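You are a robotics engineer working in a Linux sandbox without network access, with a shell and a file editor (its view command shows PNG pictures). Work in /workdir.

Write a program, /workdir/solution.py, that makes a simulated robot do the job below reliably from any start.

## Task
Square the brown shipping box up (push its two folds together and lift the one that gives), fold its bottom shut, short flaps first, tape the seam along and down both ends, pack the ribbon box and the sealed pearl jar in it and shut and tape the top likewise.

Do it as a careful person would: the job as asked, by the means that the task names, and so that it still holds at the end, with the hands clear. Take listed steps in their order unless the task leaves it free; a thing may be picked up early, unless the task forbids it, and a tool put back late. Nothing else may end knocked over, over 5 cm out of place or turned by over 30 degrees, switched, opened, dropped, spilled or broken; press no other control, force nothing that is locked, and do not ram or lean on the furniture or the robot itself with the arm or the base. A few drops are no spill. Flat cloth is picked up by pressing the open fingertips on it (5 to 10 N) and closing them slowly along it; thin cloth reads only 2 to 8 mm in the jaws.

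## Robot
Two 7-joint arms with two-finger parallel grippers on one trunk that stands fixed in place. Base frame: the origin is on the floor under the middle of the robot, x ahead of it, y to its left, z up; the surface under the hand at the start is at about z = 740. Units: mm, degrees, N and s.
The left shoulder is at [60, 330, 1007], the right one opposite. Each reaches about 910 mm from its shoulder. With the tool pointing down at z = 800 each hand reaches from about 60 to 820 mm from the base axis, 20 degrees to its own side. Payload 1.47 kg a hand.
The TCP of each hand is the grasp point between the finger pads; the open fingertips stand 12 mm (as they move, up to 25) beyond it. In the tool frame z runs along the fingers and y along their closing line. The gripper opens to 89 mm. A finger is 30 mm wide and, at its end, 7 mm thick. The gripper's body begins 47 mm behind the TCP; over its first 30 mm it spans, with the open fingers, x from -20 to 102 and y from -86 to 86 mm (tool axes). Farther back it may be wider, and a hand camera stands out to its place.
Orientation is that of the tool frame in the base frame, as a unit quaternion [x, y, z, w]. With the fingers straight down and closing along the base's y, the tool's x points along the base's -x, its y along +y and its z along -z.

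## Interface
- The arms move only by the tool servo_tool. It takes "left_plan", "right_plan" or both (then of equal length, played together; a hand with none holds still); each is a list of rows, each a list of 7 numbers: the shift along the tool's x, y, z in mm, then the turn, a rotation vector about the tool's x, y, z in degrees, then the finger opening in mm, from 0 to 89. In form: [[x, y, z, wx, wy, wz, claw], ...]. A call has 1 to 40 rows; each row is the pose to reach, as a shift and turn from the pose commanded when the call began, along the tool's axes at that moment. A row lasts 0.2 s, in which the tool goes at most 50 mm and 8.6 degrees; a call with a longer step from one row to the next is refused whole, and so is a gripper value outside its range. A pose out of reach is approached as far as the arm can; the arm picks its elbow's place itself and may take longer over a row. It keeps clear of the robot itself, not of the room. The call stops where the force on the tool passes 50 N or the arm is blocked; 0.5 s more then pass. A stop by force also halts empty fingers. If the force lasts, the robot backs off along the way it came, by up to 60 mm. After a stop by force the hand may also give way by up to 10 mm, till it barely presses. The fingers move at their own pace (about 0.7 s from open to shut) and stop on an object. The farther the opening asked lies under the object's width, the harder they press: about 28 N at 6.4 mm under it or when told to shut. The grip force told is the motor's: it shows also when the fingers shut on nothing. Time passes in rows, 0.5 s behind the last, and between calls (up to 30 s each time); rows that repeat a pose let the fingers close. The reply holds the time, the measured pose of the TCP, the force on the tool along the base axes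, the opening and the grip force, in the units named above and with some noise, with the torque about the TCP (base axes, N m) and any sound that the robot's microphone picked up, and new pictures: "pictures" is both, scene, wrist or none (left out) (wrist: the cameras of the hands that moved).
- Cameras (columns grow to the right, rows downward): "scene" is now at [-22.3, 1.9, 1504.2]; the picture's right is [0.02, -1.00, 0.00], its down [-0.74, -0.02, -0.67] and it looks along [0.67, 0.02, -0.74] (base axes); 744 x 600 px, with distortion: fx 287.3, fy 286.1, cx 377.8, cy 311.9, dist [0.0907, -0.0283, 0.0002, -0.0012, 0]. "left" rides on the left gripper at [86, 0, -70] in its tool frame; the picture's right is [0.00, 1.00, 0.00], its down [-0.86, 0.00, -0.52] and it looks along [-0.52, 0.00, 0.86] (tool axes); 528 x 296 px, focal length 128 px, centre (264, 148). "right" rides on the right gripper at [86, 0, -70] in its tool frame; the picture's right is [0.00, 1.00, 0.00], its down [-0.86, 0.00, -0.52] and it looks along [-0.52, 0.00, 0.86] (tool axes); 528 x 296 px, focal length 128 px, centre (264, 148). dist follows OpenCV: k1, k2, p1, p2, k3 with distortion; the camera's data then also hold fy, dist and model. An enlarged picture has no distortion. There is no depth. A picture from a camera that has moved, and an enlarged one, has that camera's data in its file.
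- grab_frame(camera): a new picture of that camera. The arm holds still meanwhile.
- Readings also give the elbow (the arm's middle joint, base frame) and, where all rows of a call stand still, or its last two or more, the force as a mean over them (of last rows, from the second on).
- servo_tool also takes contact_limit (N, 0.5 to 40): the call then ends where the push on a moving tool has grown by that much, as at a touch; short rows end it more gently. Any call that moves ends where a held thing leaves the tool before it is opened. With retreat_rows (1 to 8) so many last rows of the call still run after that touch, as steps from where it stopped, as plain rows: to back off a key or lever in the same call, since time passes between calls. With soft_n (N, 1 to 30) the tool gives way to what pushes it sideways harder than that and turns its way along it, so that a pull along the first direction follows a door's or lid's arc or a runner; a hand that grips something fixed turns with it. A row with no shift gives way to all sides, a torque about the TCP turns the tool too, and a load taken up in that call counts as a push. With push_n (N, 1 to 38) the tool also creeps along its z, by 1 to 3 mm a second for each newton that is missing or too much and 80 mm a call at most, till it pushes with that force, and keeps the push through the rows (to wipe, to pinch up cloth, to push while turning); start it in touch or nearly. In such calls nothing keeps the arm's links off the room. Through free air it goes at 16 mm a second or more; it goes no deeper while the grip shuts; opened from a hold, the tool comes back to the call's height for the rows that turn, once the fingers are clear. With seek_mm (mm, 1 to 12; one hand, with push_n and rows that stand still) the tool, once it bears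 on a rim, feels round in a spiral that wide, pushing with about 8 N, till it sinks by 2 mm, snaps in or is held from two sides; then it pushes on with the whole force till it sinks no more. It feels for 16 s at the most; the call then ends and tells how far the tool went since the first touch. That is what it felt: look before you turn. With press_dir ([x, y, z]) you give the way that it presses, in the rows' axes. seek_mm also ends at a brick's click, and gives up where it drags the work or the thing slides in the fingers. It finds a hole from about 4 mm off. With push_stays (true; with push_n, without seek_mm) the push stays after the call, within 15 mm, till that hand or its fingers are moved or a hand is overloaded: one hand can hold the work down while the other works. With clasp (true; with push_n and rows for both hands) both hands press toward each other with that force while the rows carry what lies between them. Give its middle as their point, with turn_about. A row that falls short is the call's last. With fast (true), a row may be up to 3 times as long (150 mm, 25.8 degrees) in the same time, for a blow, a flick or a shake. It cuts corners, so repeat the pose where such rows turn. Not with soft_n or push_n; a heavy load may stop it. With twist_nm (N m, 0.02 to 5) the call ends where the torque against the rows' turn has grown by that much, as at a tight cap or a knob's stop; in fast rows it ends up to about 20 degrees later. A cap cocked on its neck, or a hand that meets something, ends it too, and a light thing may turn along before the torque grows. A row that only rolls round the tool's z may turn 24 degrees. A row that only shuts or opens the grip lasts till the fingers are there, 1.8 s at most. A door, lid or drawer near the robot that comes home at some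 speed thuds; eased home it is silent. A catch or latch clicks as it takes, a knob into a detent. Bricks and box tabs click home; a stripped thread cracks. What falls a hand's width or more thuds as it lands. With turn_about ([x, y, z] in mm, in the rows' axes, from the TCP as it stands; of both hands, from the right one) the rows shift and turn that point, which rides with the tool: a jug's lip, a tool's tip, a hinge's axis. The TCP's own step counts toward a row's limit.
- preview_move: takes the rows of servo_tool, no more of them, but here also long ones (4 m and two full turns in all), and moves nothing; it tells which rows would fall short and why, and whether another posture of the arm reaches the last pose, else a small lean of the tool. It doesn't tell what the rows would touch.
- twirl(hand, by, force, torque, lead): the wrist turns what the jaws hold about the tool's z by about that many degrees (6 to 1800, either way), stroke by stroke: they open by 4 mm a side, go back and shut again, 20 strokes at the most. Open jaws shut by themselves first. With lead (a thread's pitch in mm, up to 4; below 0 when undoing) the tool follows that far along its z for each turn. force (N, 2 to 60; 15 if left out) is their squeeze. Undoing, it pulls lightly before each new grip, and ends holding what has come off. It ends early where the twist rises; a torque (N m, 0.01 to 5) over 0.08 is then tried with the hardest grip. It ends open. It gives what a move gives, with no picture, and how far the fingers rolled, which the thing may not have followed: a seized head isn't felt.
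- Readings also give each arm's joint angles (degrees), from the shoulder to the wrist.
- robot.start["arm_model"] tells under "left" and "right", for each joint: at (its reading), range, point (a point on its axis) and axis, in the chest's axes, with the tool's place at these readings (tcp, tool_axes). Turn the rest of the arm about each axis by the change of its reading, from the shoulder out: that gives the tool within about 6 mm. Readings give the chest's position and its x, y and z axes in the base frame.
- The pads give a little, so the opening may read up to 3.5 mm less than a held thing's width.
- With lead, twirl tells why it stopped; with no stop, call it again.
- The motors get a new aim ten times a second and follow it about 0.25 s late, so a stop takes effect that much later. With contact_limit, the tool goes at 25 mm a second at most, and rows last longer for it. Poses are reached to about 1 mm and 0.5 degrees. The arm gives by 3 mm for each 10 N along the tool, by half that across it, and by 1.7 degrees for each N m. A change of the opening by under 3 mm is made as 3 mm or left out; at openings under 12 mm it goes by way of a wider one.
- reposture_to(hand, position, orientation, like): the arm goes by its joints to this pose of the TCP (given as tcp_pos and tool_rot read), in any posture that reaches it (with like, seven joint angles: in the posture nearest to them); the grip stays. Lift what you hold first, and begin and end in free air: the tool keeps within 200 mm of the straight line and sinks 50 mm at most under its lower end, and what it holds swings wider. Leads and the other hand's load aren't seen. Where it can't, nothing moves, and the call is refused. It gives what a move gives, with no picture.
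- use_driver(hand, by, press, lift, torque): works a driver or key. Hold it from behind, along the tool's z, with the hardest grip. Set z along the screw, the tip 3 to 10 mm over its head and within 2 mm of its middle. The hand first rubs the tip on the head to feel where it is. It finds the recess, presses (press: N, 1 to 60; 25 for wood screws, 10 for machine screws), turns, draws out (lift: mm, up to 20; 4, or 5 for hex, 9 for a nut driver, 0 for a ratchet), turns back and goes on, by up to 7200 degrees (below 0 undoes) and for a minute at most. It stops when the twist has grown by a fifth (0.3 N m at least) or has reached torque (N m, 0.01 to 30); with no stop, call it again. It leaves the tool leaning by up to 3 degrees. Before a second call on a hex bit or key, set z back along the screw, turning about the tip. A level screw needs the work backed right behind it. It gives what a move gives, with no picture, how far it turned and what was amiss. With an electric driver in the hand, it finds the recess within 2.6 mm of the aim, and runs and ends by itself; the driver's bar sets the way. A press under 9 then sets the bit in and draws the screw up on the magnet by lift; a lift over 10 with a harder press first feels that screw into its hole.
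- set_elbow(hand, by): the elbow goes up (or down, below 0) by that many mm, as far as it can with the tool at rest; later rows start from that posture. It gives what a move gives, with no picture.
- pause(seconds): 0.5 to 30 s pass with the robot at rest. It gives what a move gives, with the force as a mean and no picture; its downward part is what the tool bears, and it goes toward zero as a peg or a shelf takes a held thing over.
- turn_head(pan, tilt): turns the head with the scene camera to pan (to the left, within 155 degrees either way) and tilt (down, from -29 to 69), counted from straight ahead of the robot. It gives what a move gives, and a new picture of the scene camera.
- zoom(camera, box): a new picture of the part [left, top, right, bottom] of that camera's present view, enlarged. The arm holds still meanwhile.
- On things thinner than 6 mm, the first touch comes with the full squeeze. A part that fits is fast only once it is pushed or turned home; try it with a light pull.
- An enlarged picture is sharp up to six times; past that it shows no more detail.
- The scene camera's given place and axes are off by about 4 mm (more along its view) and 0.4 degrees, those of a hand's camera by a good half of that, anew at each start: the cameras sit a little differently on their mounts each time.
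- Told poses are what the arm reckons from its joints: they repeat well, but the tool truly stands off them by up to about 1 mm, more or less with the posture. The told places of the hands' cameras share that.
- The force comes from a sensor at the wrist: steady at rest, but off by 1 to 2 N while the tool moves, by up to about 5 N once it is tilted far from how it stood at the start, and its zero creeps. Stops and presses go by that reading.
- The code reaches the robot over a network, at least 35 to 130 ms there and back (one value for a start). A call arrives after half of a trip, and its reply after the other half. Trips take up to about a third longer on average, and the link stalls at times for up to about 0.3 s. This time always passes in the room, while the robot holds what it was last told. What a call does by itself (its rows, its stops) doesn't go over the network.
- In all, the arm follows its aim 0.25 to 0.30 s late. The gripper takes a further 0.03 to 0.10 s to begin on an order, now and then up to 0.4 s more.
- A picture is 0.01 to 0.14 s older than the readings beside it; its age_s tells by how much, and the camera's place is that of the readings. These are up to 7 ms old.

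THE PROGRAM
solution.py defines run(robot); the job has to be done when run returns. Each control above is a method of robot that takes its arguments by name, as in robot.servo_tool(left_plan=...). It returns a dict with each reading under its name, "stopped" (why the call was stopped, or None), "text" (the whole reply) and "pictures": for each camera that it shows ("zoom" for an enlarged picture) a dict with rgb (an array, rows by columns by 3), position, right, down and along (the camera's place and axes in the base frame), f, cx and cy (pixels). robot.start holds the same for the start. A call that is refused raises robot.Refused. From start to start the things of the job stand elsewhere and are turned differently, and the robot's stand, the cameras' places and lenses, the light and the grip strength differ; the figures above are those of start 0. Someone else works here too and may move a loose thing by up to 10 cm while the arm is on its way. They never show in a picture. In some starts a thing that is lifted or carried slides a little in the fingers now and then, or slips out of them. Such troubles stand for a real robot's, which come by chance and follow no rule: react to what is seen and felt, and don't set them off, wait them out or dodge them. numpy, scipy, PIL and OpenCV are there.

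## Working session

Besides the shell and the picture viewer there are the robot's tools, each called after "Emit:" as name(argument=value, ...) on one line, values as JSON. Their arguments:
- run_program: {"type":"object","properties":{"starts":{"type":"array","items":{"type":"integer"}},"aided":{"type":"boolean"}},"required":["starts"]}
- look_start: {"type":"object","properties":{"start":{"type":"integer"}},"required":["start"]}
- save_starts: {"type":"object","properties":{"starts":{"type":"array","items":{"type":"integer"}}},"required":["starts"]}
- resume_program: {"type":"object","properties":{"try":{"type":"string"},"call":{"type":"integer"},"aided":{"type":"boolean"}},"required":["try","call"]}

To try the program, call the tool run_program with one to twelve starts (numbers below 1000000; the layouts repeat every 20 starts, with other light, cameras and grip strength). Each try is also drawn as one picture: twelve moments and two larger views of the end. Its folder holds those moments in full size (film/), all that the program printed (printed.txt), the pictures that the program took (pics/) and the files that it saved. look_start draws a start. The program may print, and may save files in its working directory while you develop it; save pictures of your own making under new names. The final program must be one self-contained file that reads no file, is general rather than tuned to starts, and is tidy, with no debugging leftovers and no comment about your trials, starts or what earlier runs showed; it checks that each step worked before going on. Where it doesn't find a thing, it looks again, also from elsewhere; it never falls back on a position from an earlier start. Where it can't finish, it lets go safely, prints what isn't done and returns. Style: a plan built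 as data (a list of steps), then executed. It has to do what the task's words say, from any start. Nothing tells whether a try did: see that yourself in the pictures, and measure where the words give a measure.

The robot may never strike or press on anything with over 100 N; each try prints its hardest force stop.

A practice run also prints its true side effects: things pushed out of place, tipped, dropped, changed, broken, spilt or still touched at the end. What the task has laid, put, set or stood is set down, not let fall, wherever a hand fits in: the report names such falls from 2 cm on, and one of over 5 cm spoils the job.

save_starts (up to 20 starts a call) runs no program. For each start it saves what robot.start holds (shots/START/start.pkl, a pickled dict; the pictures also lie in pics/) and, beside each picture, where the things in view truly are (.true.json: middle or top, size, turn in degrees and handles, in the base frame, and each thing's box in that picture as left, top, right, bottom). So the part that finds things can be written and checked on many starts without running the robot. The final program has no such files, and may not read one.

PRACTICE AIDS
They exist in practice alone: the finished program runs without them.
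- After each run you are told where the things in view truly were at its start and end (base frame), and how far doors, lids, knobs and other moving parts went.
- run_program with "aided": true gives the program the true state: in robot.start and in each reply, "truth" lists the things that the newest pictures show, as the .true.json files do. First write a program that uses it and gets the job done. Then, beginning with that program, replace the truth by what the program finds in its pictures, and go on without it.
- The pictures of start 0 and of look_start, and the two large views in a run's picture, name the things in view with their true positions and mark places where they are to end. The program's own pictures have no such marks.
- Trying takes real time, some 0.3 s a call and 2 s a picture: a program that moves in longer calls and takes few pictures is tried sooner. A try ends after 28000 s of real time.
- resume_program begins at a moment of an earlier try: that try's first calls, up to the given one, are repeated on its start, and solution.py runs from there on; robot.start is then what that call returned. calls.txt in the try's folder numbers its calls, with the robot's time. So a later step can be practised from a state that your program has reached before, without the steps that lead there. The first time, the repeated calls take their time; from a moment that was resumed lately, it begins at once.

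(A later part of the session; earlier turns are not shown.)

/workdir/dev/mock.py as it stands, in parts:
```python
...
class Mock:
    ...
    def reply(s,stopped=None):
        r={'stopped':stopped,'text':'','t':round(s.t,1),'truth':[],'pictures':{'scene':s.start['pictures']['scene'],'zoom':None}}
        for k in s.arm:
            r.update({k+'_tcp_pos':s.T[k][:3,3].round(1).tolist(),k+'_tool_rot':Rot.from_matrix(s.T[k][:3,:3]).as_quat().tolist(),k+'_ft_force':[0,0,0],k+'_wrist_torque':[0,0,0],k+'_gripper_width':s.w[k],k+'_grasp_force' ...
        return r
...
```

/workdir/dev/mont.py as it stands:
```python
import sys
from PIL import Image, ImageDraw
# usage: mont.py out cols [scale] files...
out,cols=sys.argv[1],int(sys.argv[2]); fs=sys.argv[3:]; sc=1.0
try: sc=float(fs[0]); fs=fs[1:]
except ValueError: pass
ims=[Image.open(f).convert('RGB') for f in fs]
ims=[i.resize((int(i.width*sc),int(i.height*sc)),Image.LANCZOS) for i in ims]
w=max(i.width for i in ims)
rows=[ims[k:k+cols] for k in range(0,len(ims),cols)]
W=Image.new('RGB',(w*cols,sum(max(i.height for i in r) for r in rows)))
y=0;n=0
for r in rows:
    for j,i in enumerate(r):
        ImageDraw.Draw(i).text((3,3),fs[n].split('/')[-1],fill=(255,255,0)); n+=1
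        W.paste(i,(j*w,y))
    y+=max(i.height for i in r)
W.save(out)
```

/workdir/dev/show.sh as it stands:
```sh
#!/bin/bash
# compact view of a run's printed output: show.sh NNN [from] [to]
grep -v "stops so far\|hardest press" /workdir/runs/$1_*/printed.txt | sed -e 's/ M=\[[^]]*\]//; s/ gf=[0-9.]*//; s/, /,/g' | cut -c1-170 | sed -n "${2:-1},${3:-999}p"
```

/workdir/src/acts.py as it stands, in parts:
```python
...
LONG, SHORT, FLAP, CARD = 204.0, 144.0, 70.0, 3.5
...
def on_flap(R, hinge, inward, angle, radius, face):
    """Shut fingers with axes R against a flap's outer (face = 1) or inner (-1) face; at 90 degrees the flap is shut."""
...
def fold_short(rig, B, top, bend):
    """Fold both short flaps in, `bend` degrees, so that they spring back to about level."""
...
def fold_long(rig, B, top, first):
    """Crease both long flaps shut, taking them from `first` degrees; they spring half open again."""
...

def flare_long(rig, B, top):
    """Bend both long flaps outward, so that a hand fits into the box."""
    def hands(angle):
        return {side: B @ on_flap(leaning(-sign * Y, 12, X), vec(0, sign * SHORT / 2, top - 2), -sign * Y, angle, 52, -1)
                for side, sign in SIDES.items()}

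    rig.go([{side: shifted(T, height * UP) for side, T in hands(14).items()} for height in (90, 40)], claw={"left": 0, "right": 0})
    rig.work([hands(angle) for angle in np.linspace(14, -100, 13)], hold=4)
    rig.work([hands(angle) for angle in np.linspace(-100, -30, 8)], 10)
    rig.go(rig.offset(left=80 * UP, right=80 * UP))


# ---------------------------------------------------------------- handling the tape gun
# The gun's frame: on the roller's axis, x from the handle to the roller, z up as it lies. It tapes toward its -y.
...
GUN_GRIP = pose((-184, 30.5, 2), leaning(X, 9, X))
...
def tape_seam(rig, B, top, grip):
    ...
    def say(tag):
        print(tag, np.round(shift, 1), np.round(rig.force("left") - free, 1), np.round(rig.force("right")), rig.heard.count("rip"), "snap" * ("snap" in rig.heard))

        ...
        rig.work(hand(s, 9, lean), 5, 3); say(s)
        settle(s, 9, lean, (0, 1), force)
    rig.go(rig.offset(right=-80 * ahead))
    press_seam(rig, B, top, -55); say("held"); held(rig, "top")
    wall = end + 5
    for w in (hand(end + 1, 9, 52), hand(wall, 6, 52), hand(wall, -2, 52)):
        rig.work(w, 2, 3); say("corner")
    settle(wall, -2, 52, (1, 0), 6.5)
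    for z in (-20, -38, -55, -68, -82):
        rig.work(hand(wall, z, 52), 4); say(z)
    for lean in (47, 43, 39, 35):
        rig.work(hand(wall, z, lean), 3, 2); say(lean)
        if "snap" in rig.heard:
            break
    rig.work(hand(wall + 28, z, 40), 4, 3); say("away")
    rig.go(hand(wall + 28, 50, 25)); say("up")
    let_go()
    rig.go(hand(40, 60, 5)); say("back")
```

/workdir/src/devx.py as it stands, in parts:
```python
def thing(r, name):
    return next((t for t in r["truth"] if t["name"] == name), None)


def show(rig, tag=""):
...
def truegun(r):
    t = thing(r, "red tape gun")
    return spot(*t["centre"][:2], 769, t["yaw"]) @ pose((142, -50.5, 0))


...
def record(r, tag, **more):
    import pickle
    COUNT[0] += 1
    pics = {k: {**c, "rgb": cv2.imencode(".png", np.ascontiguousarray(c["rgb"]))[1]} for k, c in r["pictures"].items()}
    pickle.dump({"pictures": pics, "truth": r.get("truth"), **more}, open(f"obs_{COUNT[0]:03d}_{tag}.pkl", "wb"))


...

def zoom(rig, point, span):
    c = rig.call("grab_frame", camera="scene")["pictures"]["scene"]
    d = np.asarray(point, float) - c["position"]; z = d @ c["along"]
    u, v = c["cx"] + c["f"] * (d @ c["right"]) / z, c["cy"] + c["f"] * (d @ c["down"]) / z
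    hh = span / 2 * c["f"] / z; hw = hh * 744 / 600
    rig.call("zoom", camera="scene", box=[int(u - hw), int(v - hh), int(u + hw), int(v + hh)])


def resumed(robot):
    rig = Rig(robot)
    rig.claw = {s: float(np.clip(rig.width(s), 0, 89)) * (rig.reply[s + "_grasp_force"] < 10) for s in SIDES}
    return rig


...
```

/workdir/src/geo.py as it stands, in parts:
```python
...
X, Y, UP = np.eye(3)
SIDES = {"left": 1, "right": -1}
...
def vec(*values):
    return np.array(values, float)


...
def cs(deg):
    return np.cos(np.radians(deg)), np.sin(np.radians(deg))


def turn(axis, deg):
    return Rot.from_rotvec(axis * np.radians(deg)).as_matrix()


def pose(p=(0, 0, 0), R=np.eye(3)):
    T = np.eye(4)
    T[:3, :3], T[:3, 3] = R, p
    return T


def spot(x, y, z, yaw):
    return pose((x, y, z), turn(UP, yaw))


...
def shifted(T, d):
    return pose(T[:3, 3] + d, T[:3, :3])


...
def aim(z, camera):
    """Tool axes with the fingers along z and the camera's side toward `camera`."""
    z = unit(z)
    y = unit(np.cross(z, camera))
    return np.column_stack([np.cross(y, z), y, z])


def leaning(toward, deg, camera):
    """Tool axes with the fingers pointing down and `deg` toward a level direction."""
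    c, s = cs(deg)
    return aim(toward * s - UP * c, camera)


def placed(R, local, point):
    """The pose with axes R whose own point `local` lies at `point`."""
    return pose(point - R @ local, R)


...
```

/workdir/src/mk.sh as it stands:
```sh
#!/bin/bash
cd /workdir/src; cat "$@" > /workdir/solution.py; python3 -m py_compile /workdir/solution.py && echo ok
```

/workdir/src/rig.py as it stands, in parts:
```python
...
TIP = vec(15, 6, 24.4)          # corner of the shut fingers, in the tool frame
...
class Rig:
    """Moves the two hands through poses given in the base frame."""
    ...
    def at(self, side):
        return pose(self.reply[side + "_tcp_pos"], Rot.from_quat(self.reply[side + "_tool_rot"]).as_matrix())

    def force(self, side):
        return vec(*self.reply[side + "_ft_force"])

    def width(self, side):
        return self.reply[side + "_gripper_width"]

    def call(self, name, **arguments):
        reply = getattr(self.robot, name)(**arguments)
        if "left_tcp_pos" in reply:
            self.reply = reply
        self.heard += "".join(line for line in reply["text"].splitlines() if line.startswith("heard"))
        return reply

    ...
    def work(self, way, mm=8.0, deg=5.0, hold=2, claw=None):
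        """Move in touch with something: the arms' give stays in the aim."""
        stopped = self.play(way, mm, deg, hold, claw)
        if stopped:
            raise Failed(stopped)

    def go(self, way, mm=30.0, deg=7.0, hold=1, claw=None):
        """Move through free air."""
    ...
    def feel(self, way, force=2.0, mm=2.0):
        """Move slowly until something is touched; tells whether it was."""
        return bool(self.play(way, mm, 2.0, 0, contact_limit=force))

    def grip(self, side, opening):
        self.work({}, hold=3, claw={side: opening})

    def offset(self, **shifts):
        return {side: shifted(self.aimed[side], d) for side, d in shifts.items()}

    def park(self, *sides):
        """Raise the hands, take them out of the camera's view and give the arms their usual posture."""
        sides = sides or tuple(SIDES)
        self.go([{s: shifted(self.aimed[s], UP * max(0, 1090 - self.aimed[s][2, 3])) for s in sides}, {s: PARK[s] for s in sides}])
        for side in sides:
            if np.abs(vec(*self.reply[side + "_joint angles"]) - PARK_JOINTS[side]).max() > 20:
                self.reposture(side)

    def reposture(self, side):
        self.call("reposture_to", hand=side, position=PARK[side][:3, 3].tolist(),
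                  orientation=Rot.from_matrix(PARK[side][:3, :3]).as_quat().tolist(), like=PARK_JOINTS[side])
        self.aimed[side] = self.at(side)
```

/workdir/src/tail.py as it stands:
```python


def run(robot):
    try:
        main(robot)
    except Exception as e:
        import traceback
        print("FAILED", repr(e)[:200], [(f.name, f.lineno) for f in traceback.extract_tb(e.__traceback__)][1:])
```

```bash
cd /workdir
python3 - <<'E'
p='src/acts.py'; s=open(p).read()
s=s.replace('''    for z in (-20, -38, -55, -68, -82):
        rig.work(hand(wall, z, 52), 4); say(z)
    for lean in (47, 43, 39, 35):
        rig.work(hand(wall, z, lean), 3, 2); say(lean)
        if "snap" in rig.heard:
            break
''','''    for z in (-20, -38, -62):
        rig.work(hand(wall, z, 52), 4); say(z)
    for lean in (47, 43, 39):
        rig.work(hand(wall + 2, z, lean), 3, 2); say(lean)
        if "snap" in rig.heard or (rig.force("left") - free) @ ahead > 8:
            break
''')
a=s.index('def flare_long'); b=s.index('# ---------------------------------------------------------------- handling the tape gun')
s=s[:a]+'''def flare_long(rig, B, top, bend=-118):
    """Bend both long flaps outward, so that a hand fits into the box."""
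    def hands(angle):
        return {side: B @ on_flap(leaning(-sign * Y, 12, X), vec(0, sign * SHORT / 2, top - 2), -sign * Y, angle, 52, -1)
                for side, sign in SIDES.items()}

    rig.go([{side: shifted(T, height * UP) for side, T in hands(14).items()} for height in (90, 40)], claw={"left": 0, "right": 0})
    rig.work([hands(angle) for angle in np.linspace(14, bend, 13)], hold=4)
    rig.work([hands(angle) for angle in np.linspace(bend, -40, 8)], 10)
    rig.go(rig.offset(left=80 * UP, right=80 * UP))


def raise_long(rig, B, top, first):
    """Squeeze the flared long flaps upright by their edges; pushing under them would lift the box."""
    def hands(angle, wide=0, high=0):
        c, s = cs(angle)
        return {side: B @ placed(leaning(-sign * Y, 25, X), (0, sign * 12, 2), vec(0, sign * (SHORT / 2 - FLAP * s + wide), top - 2 + FLAP * c + high))
                for side, sign in SIDES.items()}

    rig.go([hands(first, 25, 110), hands(first, 25, 0)], claw={"left": 0, "right": 0})
    for angle in np.linspace(first, 35, 7):
        rig.work(hands(angle), 5); print(round(angle), np.round(rig.force("left")), np.round(rig.force("right"))); show(rig)
    rig.work(hands(-30, 10, 15), 8)
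    rig.go(rig.offset(left=60 * UP, right=60 * UP))


# ---------------------------------------------------------------- packing
# A ware's frame lies on the table under its middle, x along its length.

WARES = {
    "ribbon box": dict(width=48, grip=pose((-13, 0, 54), leaning(X, 5, X)), place=pose((18, -5, 4), turn(UP, 90) @ turn(X, -15)) @ pose((0, -24, 0))),
    "pearl jar": dict(width=53, grip=pose((0, 0, 72), aim(-UP, X)), place=spot(-18, -6, 5, 52)),
}


def pack(rig, name, W, B):
    ware = WARES[name]
    hand = W @ ware["grip"]
    rig.go({"right": shifted(hand, 130 * UP)}, claw={"right": 80})
    rig.go({"right": hand}, 15)
    rig.grip("right", ware["width"] - 4); print(name, rig.width("right"), rig.reply["right_grasp_force"])
    goal = B @ ware["place"] @ ware["grip"]
    rig.go([{"right": shifted(hand, 230 * UP)}, {"right": shifted(goal, 220 * UP)}], 25, 6); print(rig.force("right"))
    for h in (60, 35, 14):
        rig.go({"right": shifted(goal, h * UP)}, 12); print(h, np.round(rig.force("right"), 1)); show(rig)
    print(rig.feel({"right": shifted(goal, -8 * UP)}, 2.0, 1.0), rig.at("right")[2, 3] - goal[2, 3]); show(rig); zoom(rig, (400, 60, 850), 350)
    rig.grip("right", ware["width"] + 7)
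    rig.go(rig.offset(right=200 * UP), 12)


'''+s[b:]
open(p,'w').write(s)
E
cat > src/x2.py <<'E'


def ware(r, name, side=(60, -330)):
    t = thing(r, name); c = vec(*t["centre"][:2])
    out = np.degrees(np.arctan2(c[1] - side[1], c[0] - side[0]))
    yaw = out if "jar" in name else out + (t["yaw"] - out + 90) % 180 - 90
    return spot(*c, 740, yaw)


def wares(rig):
    r = rig.call("grab_frame", camera="scene"); r2 = rig.call("grab_frame", camera="right")
    print([(t["name"][:6], t["centre"], t["yaw"], t["tilt"]) for t in r["truth"] + r2["truth"] if "jar" in t["name"] or "ribbon" in t["name"]])


def main(robot):
    rig = resumed(robot)
    B, r = show(rig, "start")
    flare_long(rig, B, 128); rig.park(); B, r = show(rig, "flared")
    pack(rig, "ribbon box", ware(r, "ribbon box"), B); wares(rig); rig.park(); B, r = show(rig, "ribbon")
    pack(rig, "pearl jar", ware(r, "sealed pearl jar"), B); wares(rig); rig.park(); B, r = show(rig, "jar"); zoom(rig, (400, 60, 850), 350)
    fold_short(rig, B, 128, 160); rig.park(); B, r = show(rig, "short"); wares(rig); zoom(rig, (400, 60, 850), 350)
    raise_long(rig, B, 128, -62); rig.park(); B, r = show(rig, "raised")
    fold_long(rig, B, 128, -25); rig.park(); B, r = show(rig, "long")
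E
src/mk.sh geo.py rig.py acts.py devx.py x2.py tail.py; tail -1 runs/038_start0/calls.txt
```

```text
ok
203 370.6 s zoom
```

Emit:
resume_program(try="038_start0", call=203, aided=true)

```text
start 0: the program ran to its end; ended at 530 s after 85 calls; force stops 1, the hardest at 52 N; side effects: none; picture: runs/040_start0/film.png
truly, at the start (base frame, mm): ribbon box middle [693.0, -241.0, 764.0], turned -74.0 degrees; brown shipping box inside top [450.0, 205.0, 813.0], turned -107.0 degrees; sealed pearl jar middle [437.0, -292.0, 771.0], turned 25.0 degrees; red tape gun middle [521.0, 445.0, 769.0], turned 2.0 degrees; brown shipping box left wall middle [511.0, 218.0, 748.0], turned to 2.0 degrees (shut 90.0, open 0.0); upper foot middle [500.0, -615.0, 753.0], turned -2.0 degrees; swift spindle middle [465.0, -517.0, 790.0], turned 90.0 degrees; brown shipping box left bottom flap middle [423.0, 245.0, 748.0], turned to 0.0 degrees (shut 90.0, open 0.0); brown shipping box left top flap middle [599.0, 190.0, 748.0], turned to 0.0 degrees (shut 90.0, open 0.0); bearing ring middle [525.0, -517.0, 768.0], turned 90.0 degrees; yarn peg middle [445.0, -465.0, 789.0], turned 90.0 degrees; yarn peg middle [495.0, -465.0, 789.0], turned 90.0 degrees; brown shipping box front bottom flap middle [410.0, 218.0, 742.0], turned to 0.0 degrees (shut 90.0, open 0.0); brown shipping box front top flap middle [594.0, 160.0, 742.0], turned to 0.0 degrees (shut 90.0, open 0.0); yarn peg middle [545.0, -465.0, 789.0], turned 90.0 degrees; bearing ring middle [585.0, -517.0, 768.0], turned 90.0 degrees
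truly, at the end (base frame, mm): brown shipping box middle [398.0, 124.0, 802.0], turned 0.0 degrees; ribbon box middle [438.0, 52.0, 771.0], turned 88.0 degrees; sealed pearl jar middle [381.0, 45.0, 777.0], turned 73.0 degrees; yarn peg middle [445.0, -465.0, 789.0], turned 90.0 degrees; brown shipping box front top flap middle [398.0, 104.0, 893.0], turned to 33.4 degrees (shut 90.0, open 0.0); yarn peg middle [495.0, -465.0, 789.0], turned 90.0 degrees; red tape gun middle [515.0, 433.0, 769.0], turned -3.0 degrees; yarn peg middle [545.0, -465.0, 789.0], turned 90.0 degrees; swift spindle middle [465.0, -517.0, 790.0], turned 90.0 degrees; brown shipping box back top flap middle [398.0, 0.0, 893.0], turned to 34.2 degrees (shut 90.0, open 0.0); yarn peg middle [595.0, -465.0, 789.0], turned 90.0 degrees; bearing ring middle [525.0, -517.0, 768.0], turned 90.0 degrees; peg block middle [520.0, -492.0, 752.0], turned -90.0 degrees; brown shipping box left top flap middle [331.0, 53.0, 862.0], turned to 85.1 degrees (shut 90.0, open 0.0); brown shipping box right top flap middle [464.0, 52.0, 862.0], turned to 85.2 degrees (shut 90.0, open 0.0)
truly, parts that move: brown shipping box left wall turns from 90 (shut) to 0 (open) degrees: 2 at the start, 2 to 89.7 on the way, 89.7 at the end; brown shipping box left bottom flap turns from 90 (shut) to 0 (open) degrees: 0 at the start, 0 to 117.7 on the way, 90 at the end; brown shipping box left top flap turns from 90 (shut) to 0 (open) degrees: 0 at the start, 0 to 150.6 on the way, 85.1 at the end; brown shipping box front bottom flap turns from 90 (shut) to 0 (open) degrees: 0 at the start, 0 to 90.6 on the way, 90.3 at the end; brown shipping box front top flap turns from 90 (shut) to 0 (open) degrees: 0 at the start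, -109.1 to 85.3 on the way, 33.4 at the end; brown shipping box back bottom flap turns from 90 (shut) to 0 (open) degrees: 48.6 at the start, 48.6 to 90.7 on the way, 90.3 at the end; brown shipping box right bottom flap turns from 90 (shut) to 0 (open) degrees: 101.9 at the start, 90 to 102.7 on the way, 90 at the end; brown shipping box back wall turns from 90 (shut) to 0 (open) degrees: 92.8 at the start, 90.3 to 92.8 on the way, 90.3 at the end
58, 859], -1.4)
ribbon box 47.1 13.0
[ 0.6 -1.  -0.5]
60 [ 0.8 -0.9 -0.4]
[] btf=-58 rbf=99 bbf=90 ftf=-57 fbf=90 lw=87 lbf=93 ([399, 58, 802], -1.4)
35 [ 0.6 -0.8 -0.4]
[] rbf=99 btf=-58 bbf=90 fbf=90 ftf=-57 lbf=93 lw=87 ([399, 58, 802], -1.4)
14 [ 0.4 -1.  -0.5]
[] rbf=99 bbf=90 fbf=90 btf=-58 lbf=93 lw=87 ftf=-57 ([399, 58, 802], -1.4)
True 0.42834829792968776
[] bbf=90 rbf=90 fbf=90 lbf=92 btf=-58 lw=87 ftf=-57 ([400, 59, 802], -1.7)
[('ribbon', [440.0, 56.0, 772.0], 89.0, 0), ('sealed', [437.0, -292.0, 771.0], 25.0, 0), ('ribbon', [440.0, 56.0, 772.0], 89.0, 0), ('sealed', [437.0, -292.0, 771.0], 25.0, 0)]
[ribbon] ftf=-57 btf=-58 ([400, 60, 859], -1.4)
pearl jar 52.9 18.8
[ 0.7 -0.7 -0.5]
60 [ 0.8 -0.6 -0.5]
[] btf=-58 ftf=-57 lw=87 lbf=92 bbf=90 fbf=90 rbf=90 ([400, 59, 802], -1.7)
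35 [ 0.7 -0.5 -0.2]
[] lw=87 btf=-58 ftf=-57 lbf=92 bbf=90 fbf=90 rbf=90 ([400, 59, 802], -1.7)
14 [ 0.6 -0.7 -0.5]
[] lw=87 bbf=90 lbf=92 fbf=90 btf=-58 rbf=90 ftf=-57 ([400, 59, 802], -1.7)
True 2.2000000000000455
[] bbf=90 lw=87 lbf=90 fbf=90 rbf=90 btf=-58 ftf=-57 ([400, 59, 802], -1.7)
[('ribbon', [440.0, 56.0, 771.0], 89.0, 0), ('sealed', [385.0, 55.0, 777.0], 69.0, 6), ('ribbon', [440.0, 56.0, 771.0], 89.0, 0), ('sealed', [385.0, 55.0, 777.0], 69.0, 6)]
[jar] ftf=-57 btf=-58 ([400, 60, 859], -1.4)
[short] ftf=-57 btf=-58 ltf=82 rtf=84 ([399, 60, 859], -1.4)
[('ribbon', [439.0, 56.0, 771.0], 89.0, 0), ('sealed', [384.0, 55.0, 777.0], 70.0, 6), ('ribbon', [439.0, 56.0, 771.0], 89.0, 0), ('sealed', [384.0, 55.0, 777.0], 70.0, 6)]
-62 [ 0. -1.  0.] [ 1. -1.  0.]
[] btf=-58 ftf=-57 rtf=84 ltf=82 bbf=90 fbf=90 lw=87 rbf=90 lbf=90 ([399, 60, 802], -1.4)
-46 [ 0. -1.  0.] [ 0. -1. -0.]
[] btf=-42 ftf=-42 rtf=84 ltf=82 bbf=90 fbf=90 lw=87 rbf=90 lbf=90 ([398, 59, 802], -1.1)
-30 [ 0.  0. -1.] [ 0. -1. -0.]
[] btf=-26 ftf=-26 rtf=84 ltf=81 lw=87 bbf=90 fbf=90 rbf=90 lbf=90 ([398, 60, 803], -1.1)
-14 [ 0.  1. -1.] [ 1. -2. -1.]
[] btf=-8 ftf=-6 rtf=84 ltf=81 lw=87 bbf=90 fbf=90 rbf=90 lbf=90 ([398, 60, 802], -1.1)
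3 [ 0.  3. -1.] [ 0. -4. -1.]
[] btf=13 ftf=9 ltf=82 rtf=84 lw=88 bbf=90 fbf=90 lbf=90 rbf=90 ([397, 58, 804], 0.0)
19 [ 2.  9. -0.] [ -2. -10.   0.]
[] ftf=22 btf=32 ltf=83 rtf=86 lw=89 bbf=90 fbf=90 lbf=90 rbf=90 ([398, 56, 803], 0.3)
35 [1. 2. 1.] [ 1. -3.  1.]
[] ftf=44 btf=54 rtf=88 ltf=87 lw=89 bbf=90 fbf=90 rbf=90 lbf=90 ([398, 53, 802], -0.6)
[raised] ftf=7 btf=7 ltf=82 rtf=84 ([398, 53, 859], -0.6)
[long] ftf=33 btf=34 ltf=85 rtf=85 ([398, 52, 859], -0.3)
```

```bash
cd /workdir; head -5 runs/040_start0/printed.txt | cut -c1-200; grep -n "stop" runs/040_start0/printed.txt | head; python3 dev/mont.py pics/m.png 2 0.8 $(ls runs/040_start0/pics/*zoom.png | tail -4)
```

```text
[start] ftf=-48 btf=-48 ([400, 59, 859], -1.1)
[flared] ftf=-57 btf=-58 ([399, 58, 859], -1.4)
ribbon box 47.1 13.0
[ 0.6 -1.  -0.5]
60 [ 0.8 -0.9 -0.4]
```

View /workdir/pics/m.png

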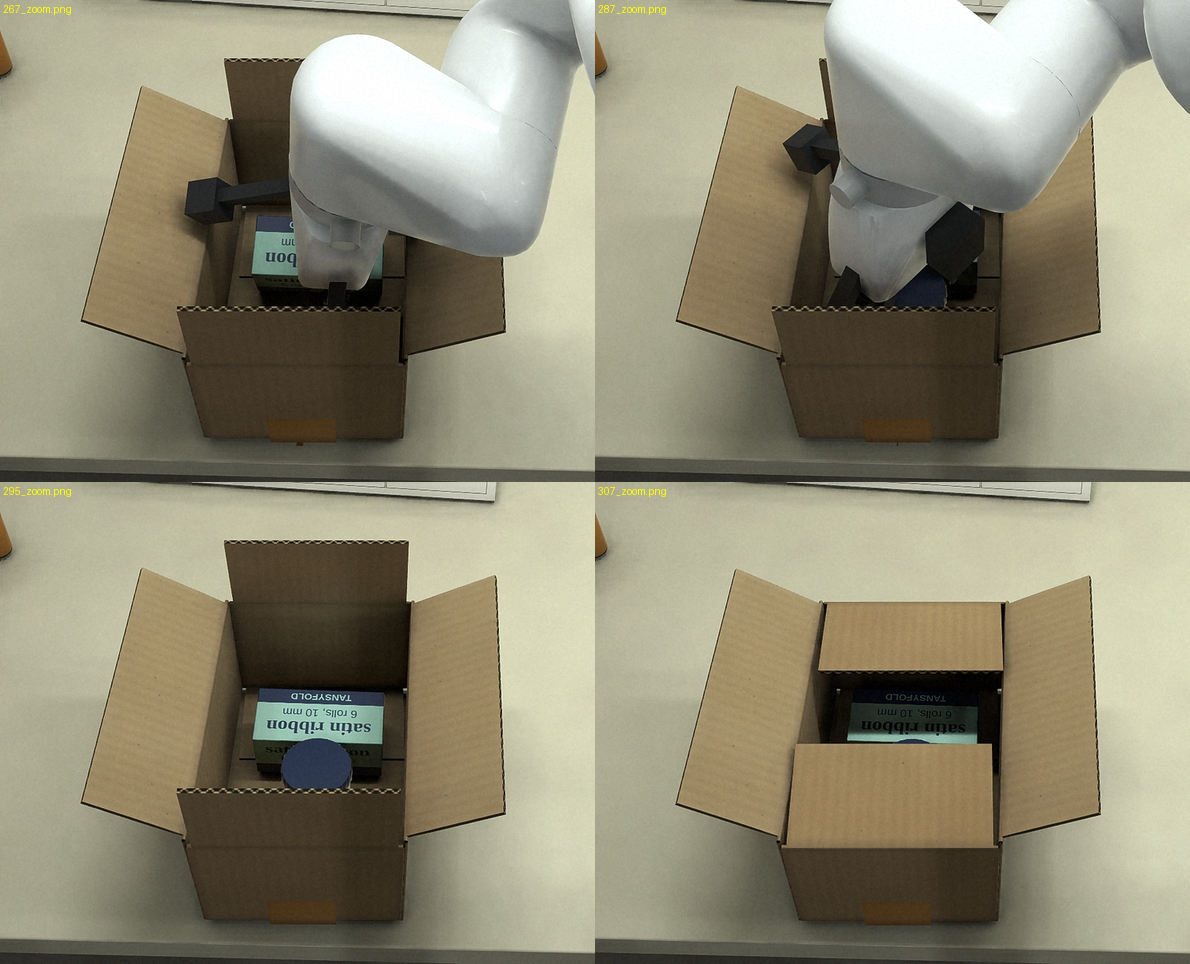

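```bash
cd /workdir; for r in 023 024; do dev/show.sh $r | sed -e "s/{'f'.*//; s/'//g" | cut -c1-130 | head -42; echo; done
```

```text
[1]  {lw: 89.7} 
   box [448.  80. 871.] [1.   0.02 0.  ]
[2] over |l d[-1 -1  0] F[ 0.2 -0.1  0.7] w60 |r d[-1  0 -1] F[0.6 0.1 0.2] w60
[3] 55 |l d[0 0 2] F[2.7 0.6 3.1] w62 |r d[-3  0  0] F[-3.3 -0.1  2.1] w61
[4]  {lbf: 33.3,rbf: 30.5,lw: 88.5} 
[5] 135 |l d[-2 -2  3] F[-2.7 -0.7  7.2] w64 |r d[2 0 4] F[3.9 0.5 6.7] w64
[6]  {lbf: 77.4,rbf: 78.2,lw: 88.4,btf: 0.6} 
[7] 145 |l d[-1 -2  4] F[-1.4 -1.5  6.9] w45 |r d[2 0 4] F[3.8 0.5 7. ] w46
[8]  {lbf: 88.2,rbf: 88.5,lw: 88.4} 
[9] 155 |l d[ 0 -2  7] F[-3.1  1.3 11.1] w34 |r d[1 0 7] F[ 1.3 -2.1 11. ] w34
[10]  {lbf: 92.4,rbf: 93.7,lw: 88.4} 
[11] 161 |l d[ 0 -2  8] F[-3.6  1.7 12.6] w34 |r d[1 0 6] F[ 0.4 -2.1 11.9] w33
[12]  {lbf: 93.1,rbf: 96.6,lw: 88.4} 
[18]  {rbf: 54.3,lbf: 52.8,lw: 87.1,btf: 0.8} 
[20]  {rbf: 54.3,lbf: 52.8,lw: 87.1,btf: 0.8} 
   box [448.  82. 871.] [0.999 0.034 0.   ]
[21] over |l d[0 0 0] F[ 0.8 -0.3  0.4] w0 |r d[-1  0 -2] F[ 0.2 -0.6 -0.2] w0
20 [-0.6 22.7  1.9] [  0.1 -23.2   2.9]
[23]  {bbf: 4.8,fbf: 4.8,rbf: 54.4,lbf: 53.0,lw: 89.9,btf: 1.0} 
50 [0.9 1.8 0.6] [ 0.9 -2.1 -0.2]
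[25]  {bbf: 4.7,fbf: 4.5,rbf: 54.4,lbf: 53.1,lw: 89.8,btf: 0.7} 
80 [0.2 3.3 0.6] [ 0.6 -3.8  0.6]
[27]  {bbf: 4.7,fbf: 4.6,rbf: 54.3,lbf: 53.1,lw: 89.9,btf: 1.2,ftf: -0.8} 
92 [0.5 3.1 1.2] [ 0.4 -3.9 -0.5]
[29]  {bbf: 4.6,fbf: 4.6,rbf: 54.3,lbf: 53.2,lw: 89.9} 
96 [0.4 3.5 2.5] [ 0.  -4.5  1.9]
[31]  {bbf: 4.7,fbf: 4.6,rbf: 54.3,lbf: 53.3,lw: 89.9,ftf: 1.1} 
[34]  {bbf: 4.7,fbf: 4.6,rbf: 54.3,lbf: 53.4,lw: 89.9,ftf: 1.0} 
[36]  {rbf: 54.0,lbf: 52.4,lw: 86.7,ftf: 1.4,btf: 1.3} 
   box [428.  94. 871.] [ 1.    -0.005  0.   ]

[1]  {lw: 89.7} 
   box [448.  80. 871.] [1.   0.02 0.  ]
[3] over |l d[-2 -1 -1] F[ 0.  -0.1  0.7] w0 |r d[-1  0 -1] F[ 0.7 -0.6  0.3] w0
[4] 50 |l d[0 0 2] F[ 2.3 -0.2  2.9] w0 |r d[-2  0  1] F[-2.5 -1.   3.5] w0
[5]  {rbf: 33.7,lbf: 52.5,fbf: -1.7,lw: 85.4} 
[6] 90 |l d[ 0 -1  3] F[ 1.5 -0.7  4.7] w0 |r d[0 1 5] F[ 0.8 -0.5  7.3] w0
[7]  {rbf: 74.2,lbf: 85.6,bbf: -0.6,fbf: -1.5,lw: 87.2} 
[8] 130 |l d[-1  0  1] F[-1.7 -0.6  1.9] w0 |r d[2 0 3] F[ 3.2 -0.2  4.6] w0
[9]  {rbf: 148.2,lbf: 115.5,lw: 87.0,bbf: -0.6,fbf: -1.5} 
[10] 155 |l d[-1  0  0] F[-2.9 -0.1  1.2] w0 |r d[ 2 -1  1] F[ 4.5 -1.   3.2] w0
[11]  {rbf: 172.0,lbf: 140.6,lw: 86.8,bbf: -0.6,fbf: -1.5} 
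[12] 163 |l d[-1 -1  0] F[-2.8 -0.3  0.8] w0 |r d[ 2 -1  1] F[ 4.  -0.9  2.6] w0
[13]  {lbf: 155.6,rbf: 172.0,lw: 86.9,bbf: -0.6,fbf: -1.5} 
[14] 168 |l d[-1  0  0] F[-2.5  0.   0.9] w0 |r d[ 2 -1  1] F[ 3.7 -0.1  2.5] w0
[15]  {lbf: 164.4,rbf: 172.0,lw: 85.5,bbf: -0.6,fbf: -1.5} 
[16] 172 |l d[-1  0  0] F[-2.5 -0.2  0.8] w0 |r d[ 2 -1  1] F[ 3.6 -1.1  2.8] w0
[17]  {lbf: 170.1,rbf: 172.0,lw: 85.4,bbf: -0.6,fbf: -1.5} 
[20]  {bbf: -0.6,fbf: -1.5,rbf: 113.9,lbf: 113.5,lw: 87.0} 
[23]  {fbf: -1.5,bbf: -0.6,rbf: 113.9,lbf: 113.5,lw: 87.0} 
   box [445.  82. 871.] [ 0.999 -0.034  0.   ]
[24] over |l d[0 0 0] F[ 0.8 -0.5  0.3] w0 |r d[-1  0 -1] F[ 0.4 -0.5 -0.6] w0
20 [1.  6.1 0.6] [-0.4 -7.3  1.5]
[26]  {bbf: 14.4,fbf: 14.4,rbf: 105.1,lbf: 104.9,lw: 87.2} 
50 [1.3 5.2 2. ] [ 1.  -6.9  2.8]
[28]  {bbf: 47.3,fbf: 45.8,rbf: 101.9,lbf: 100.2,lw: 87.2,btf: 1.7} 
80 [1.8 3.6 4.3] [ 1.  -4.7  3.8]
[30]  {bbf: 75.1,fbf: 74.7,lbf: 100.2,rbf: 101.9,lw: 87.2,ftf: 3.1} 
92 [0.4 1.9 4.7] [ 1.3 -3.1  4.6]
[32]  {bbf: 87.2,fbf: 86.1,lbf: 100.2,rbf: 101.9,lw: 87.2,ftf: 3.0} 
96 [1.1 0.7 4.5] [ 1.4 -1.9  5. ]
[34]  {bbf: 90.6,fbf: 89.5,lbf: 100.2,rbf: 101.9,lw: 87.2,ftf: 3.0} 
[37]  {bbf: 48.6,fbf: 47.9,lbf: 100.1,rbf: 101.9,lw: 87.2,ftf: 1.6} 
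[39]  {fbf: 47.9,bbf: 48.6,rbf: 101.9,lbf: 100.1,lw: 87.2,ftf: 1.6} 
   box [445.  84. 871.] [ 0.999 -0.034  0.   ]
```

```bash
cd /workdir
python3 - <<'E'
p='src/devx.py'; s=open(p).read()
s=s.replace('''    rig.call("zoom", camera="scene", box=[int(u - hw), int(v - hh), int(u + hw), int(v + hh)])''','''    return rig.call("zoom", camera="scene", box=[int(u - hw), int(v - hh), int(u + hw), int(v + hh)])''')
s=s.replace('''def zoom(rig, point, span):
    c = rig.call("grab_frame", camera="scene")["pictures"]["scene"]''','''def ware(r, name, side=(60, -330)):
    t = thing(r, name); c = vec(*t["centre"][:2])
    out = np.degrees(np.arctan2(c[1] - side[1], c[0] - side[0]))
    yaw = out if "jar" in name else out + (t["yaw"] - out + 90) % 180 - 90
    return spot(*c, 740, yaw)


def trueflat(r):
    t = thing(r, "brown shipping box inside")
    u = vec(*cs(t["yaw"]), 0); O = vec(*t["top"][:2], 740) + 55 * np.cross(UP, u)
    return spot(*(O + 70 * u), t["yaw"] + 90)


def zoom(rig, point, span, c=None):
    c = c or rig.call("grab_frame", camera="scene")["pictures"]["scene"]''')
open(p,'w').write(s)
E
cat > src/x3.py <<'E'


def main(robot):
    rig = Rig(robot)
    rig.go({s: shifted(rig.aimed[s], UP * max(0, 1090 - rig.aimed[s][2, 3])) for s in SIDES})
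    for s in SIDES:
        rig.reposture(s)
    r = rig.call("turn_head", pan=3, tilt=52); c = r["pictures"]["scene"]; record(r, "scene")
    record(rig.call("zoom", camera="scene", box=[140, 120, 560, 459]), "wide")
    F = trueflat(r)
    record(zoom(rig, F[:3, 3], 460, c), "flat")
    names = [n for n in ("red tape gun", "ribbon box", "sealed pearl jar") if thing(r, n)]
    for n in names:
        record(zoom(rig, thing(r, n)["centre"], 380 if "gun" in n else 300, c), n.split()[-1])
    for k, (x, y, z) in enumerate(((440, 110, 830), (300, 70, 990))):
        P = {s: placed(leaning(-sign * Y, 35, X), (0, 0, TIP[2]), vec(x, 50 + sign * y, z)) for s, sign in SIDES.items()}
        rig.go(P, claw={"left": 0, "right": 0}, hold=3)
        record(zoom(rig, (x, 50, z), 280, c), "tips", left=rig.at("left"), right=rig.at("right"))
    rig.park()
    if "red tape gun" in names:
        rig.go({"left": shifted(truegun(r) @ GUN_GRIP, 130 * UP)}, claw={"left": 54}); record(rig.call("grab_frame", camera="left"), "hovergun")
    for n, w in (("ribbon box", "ribbon box"), ("sealed pearl jar", "pearl jar")):
        if n in names:
            rig.go({"right": shifted(ware(r, n) @ WARES[w]["grip"], 130 * UP)}, claw={"right": 80}); record(rig.call("grab_frame", camera="right"), "hover" + n.split()[-1])
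    print(len(names))
E
src/mk.sh geo.py rig.py acts.py devx.py x3.py tail.py
```

```text
ok
```

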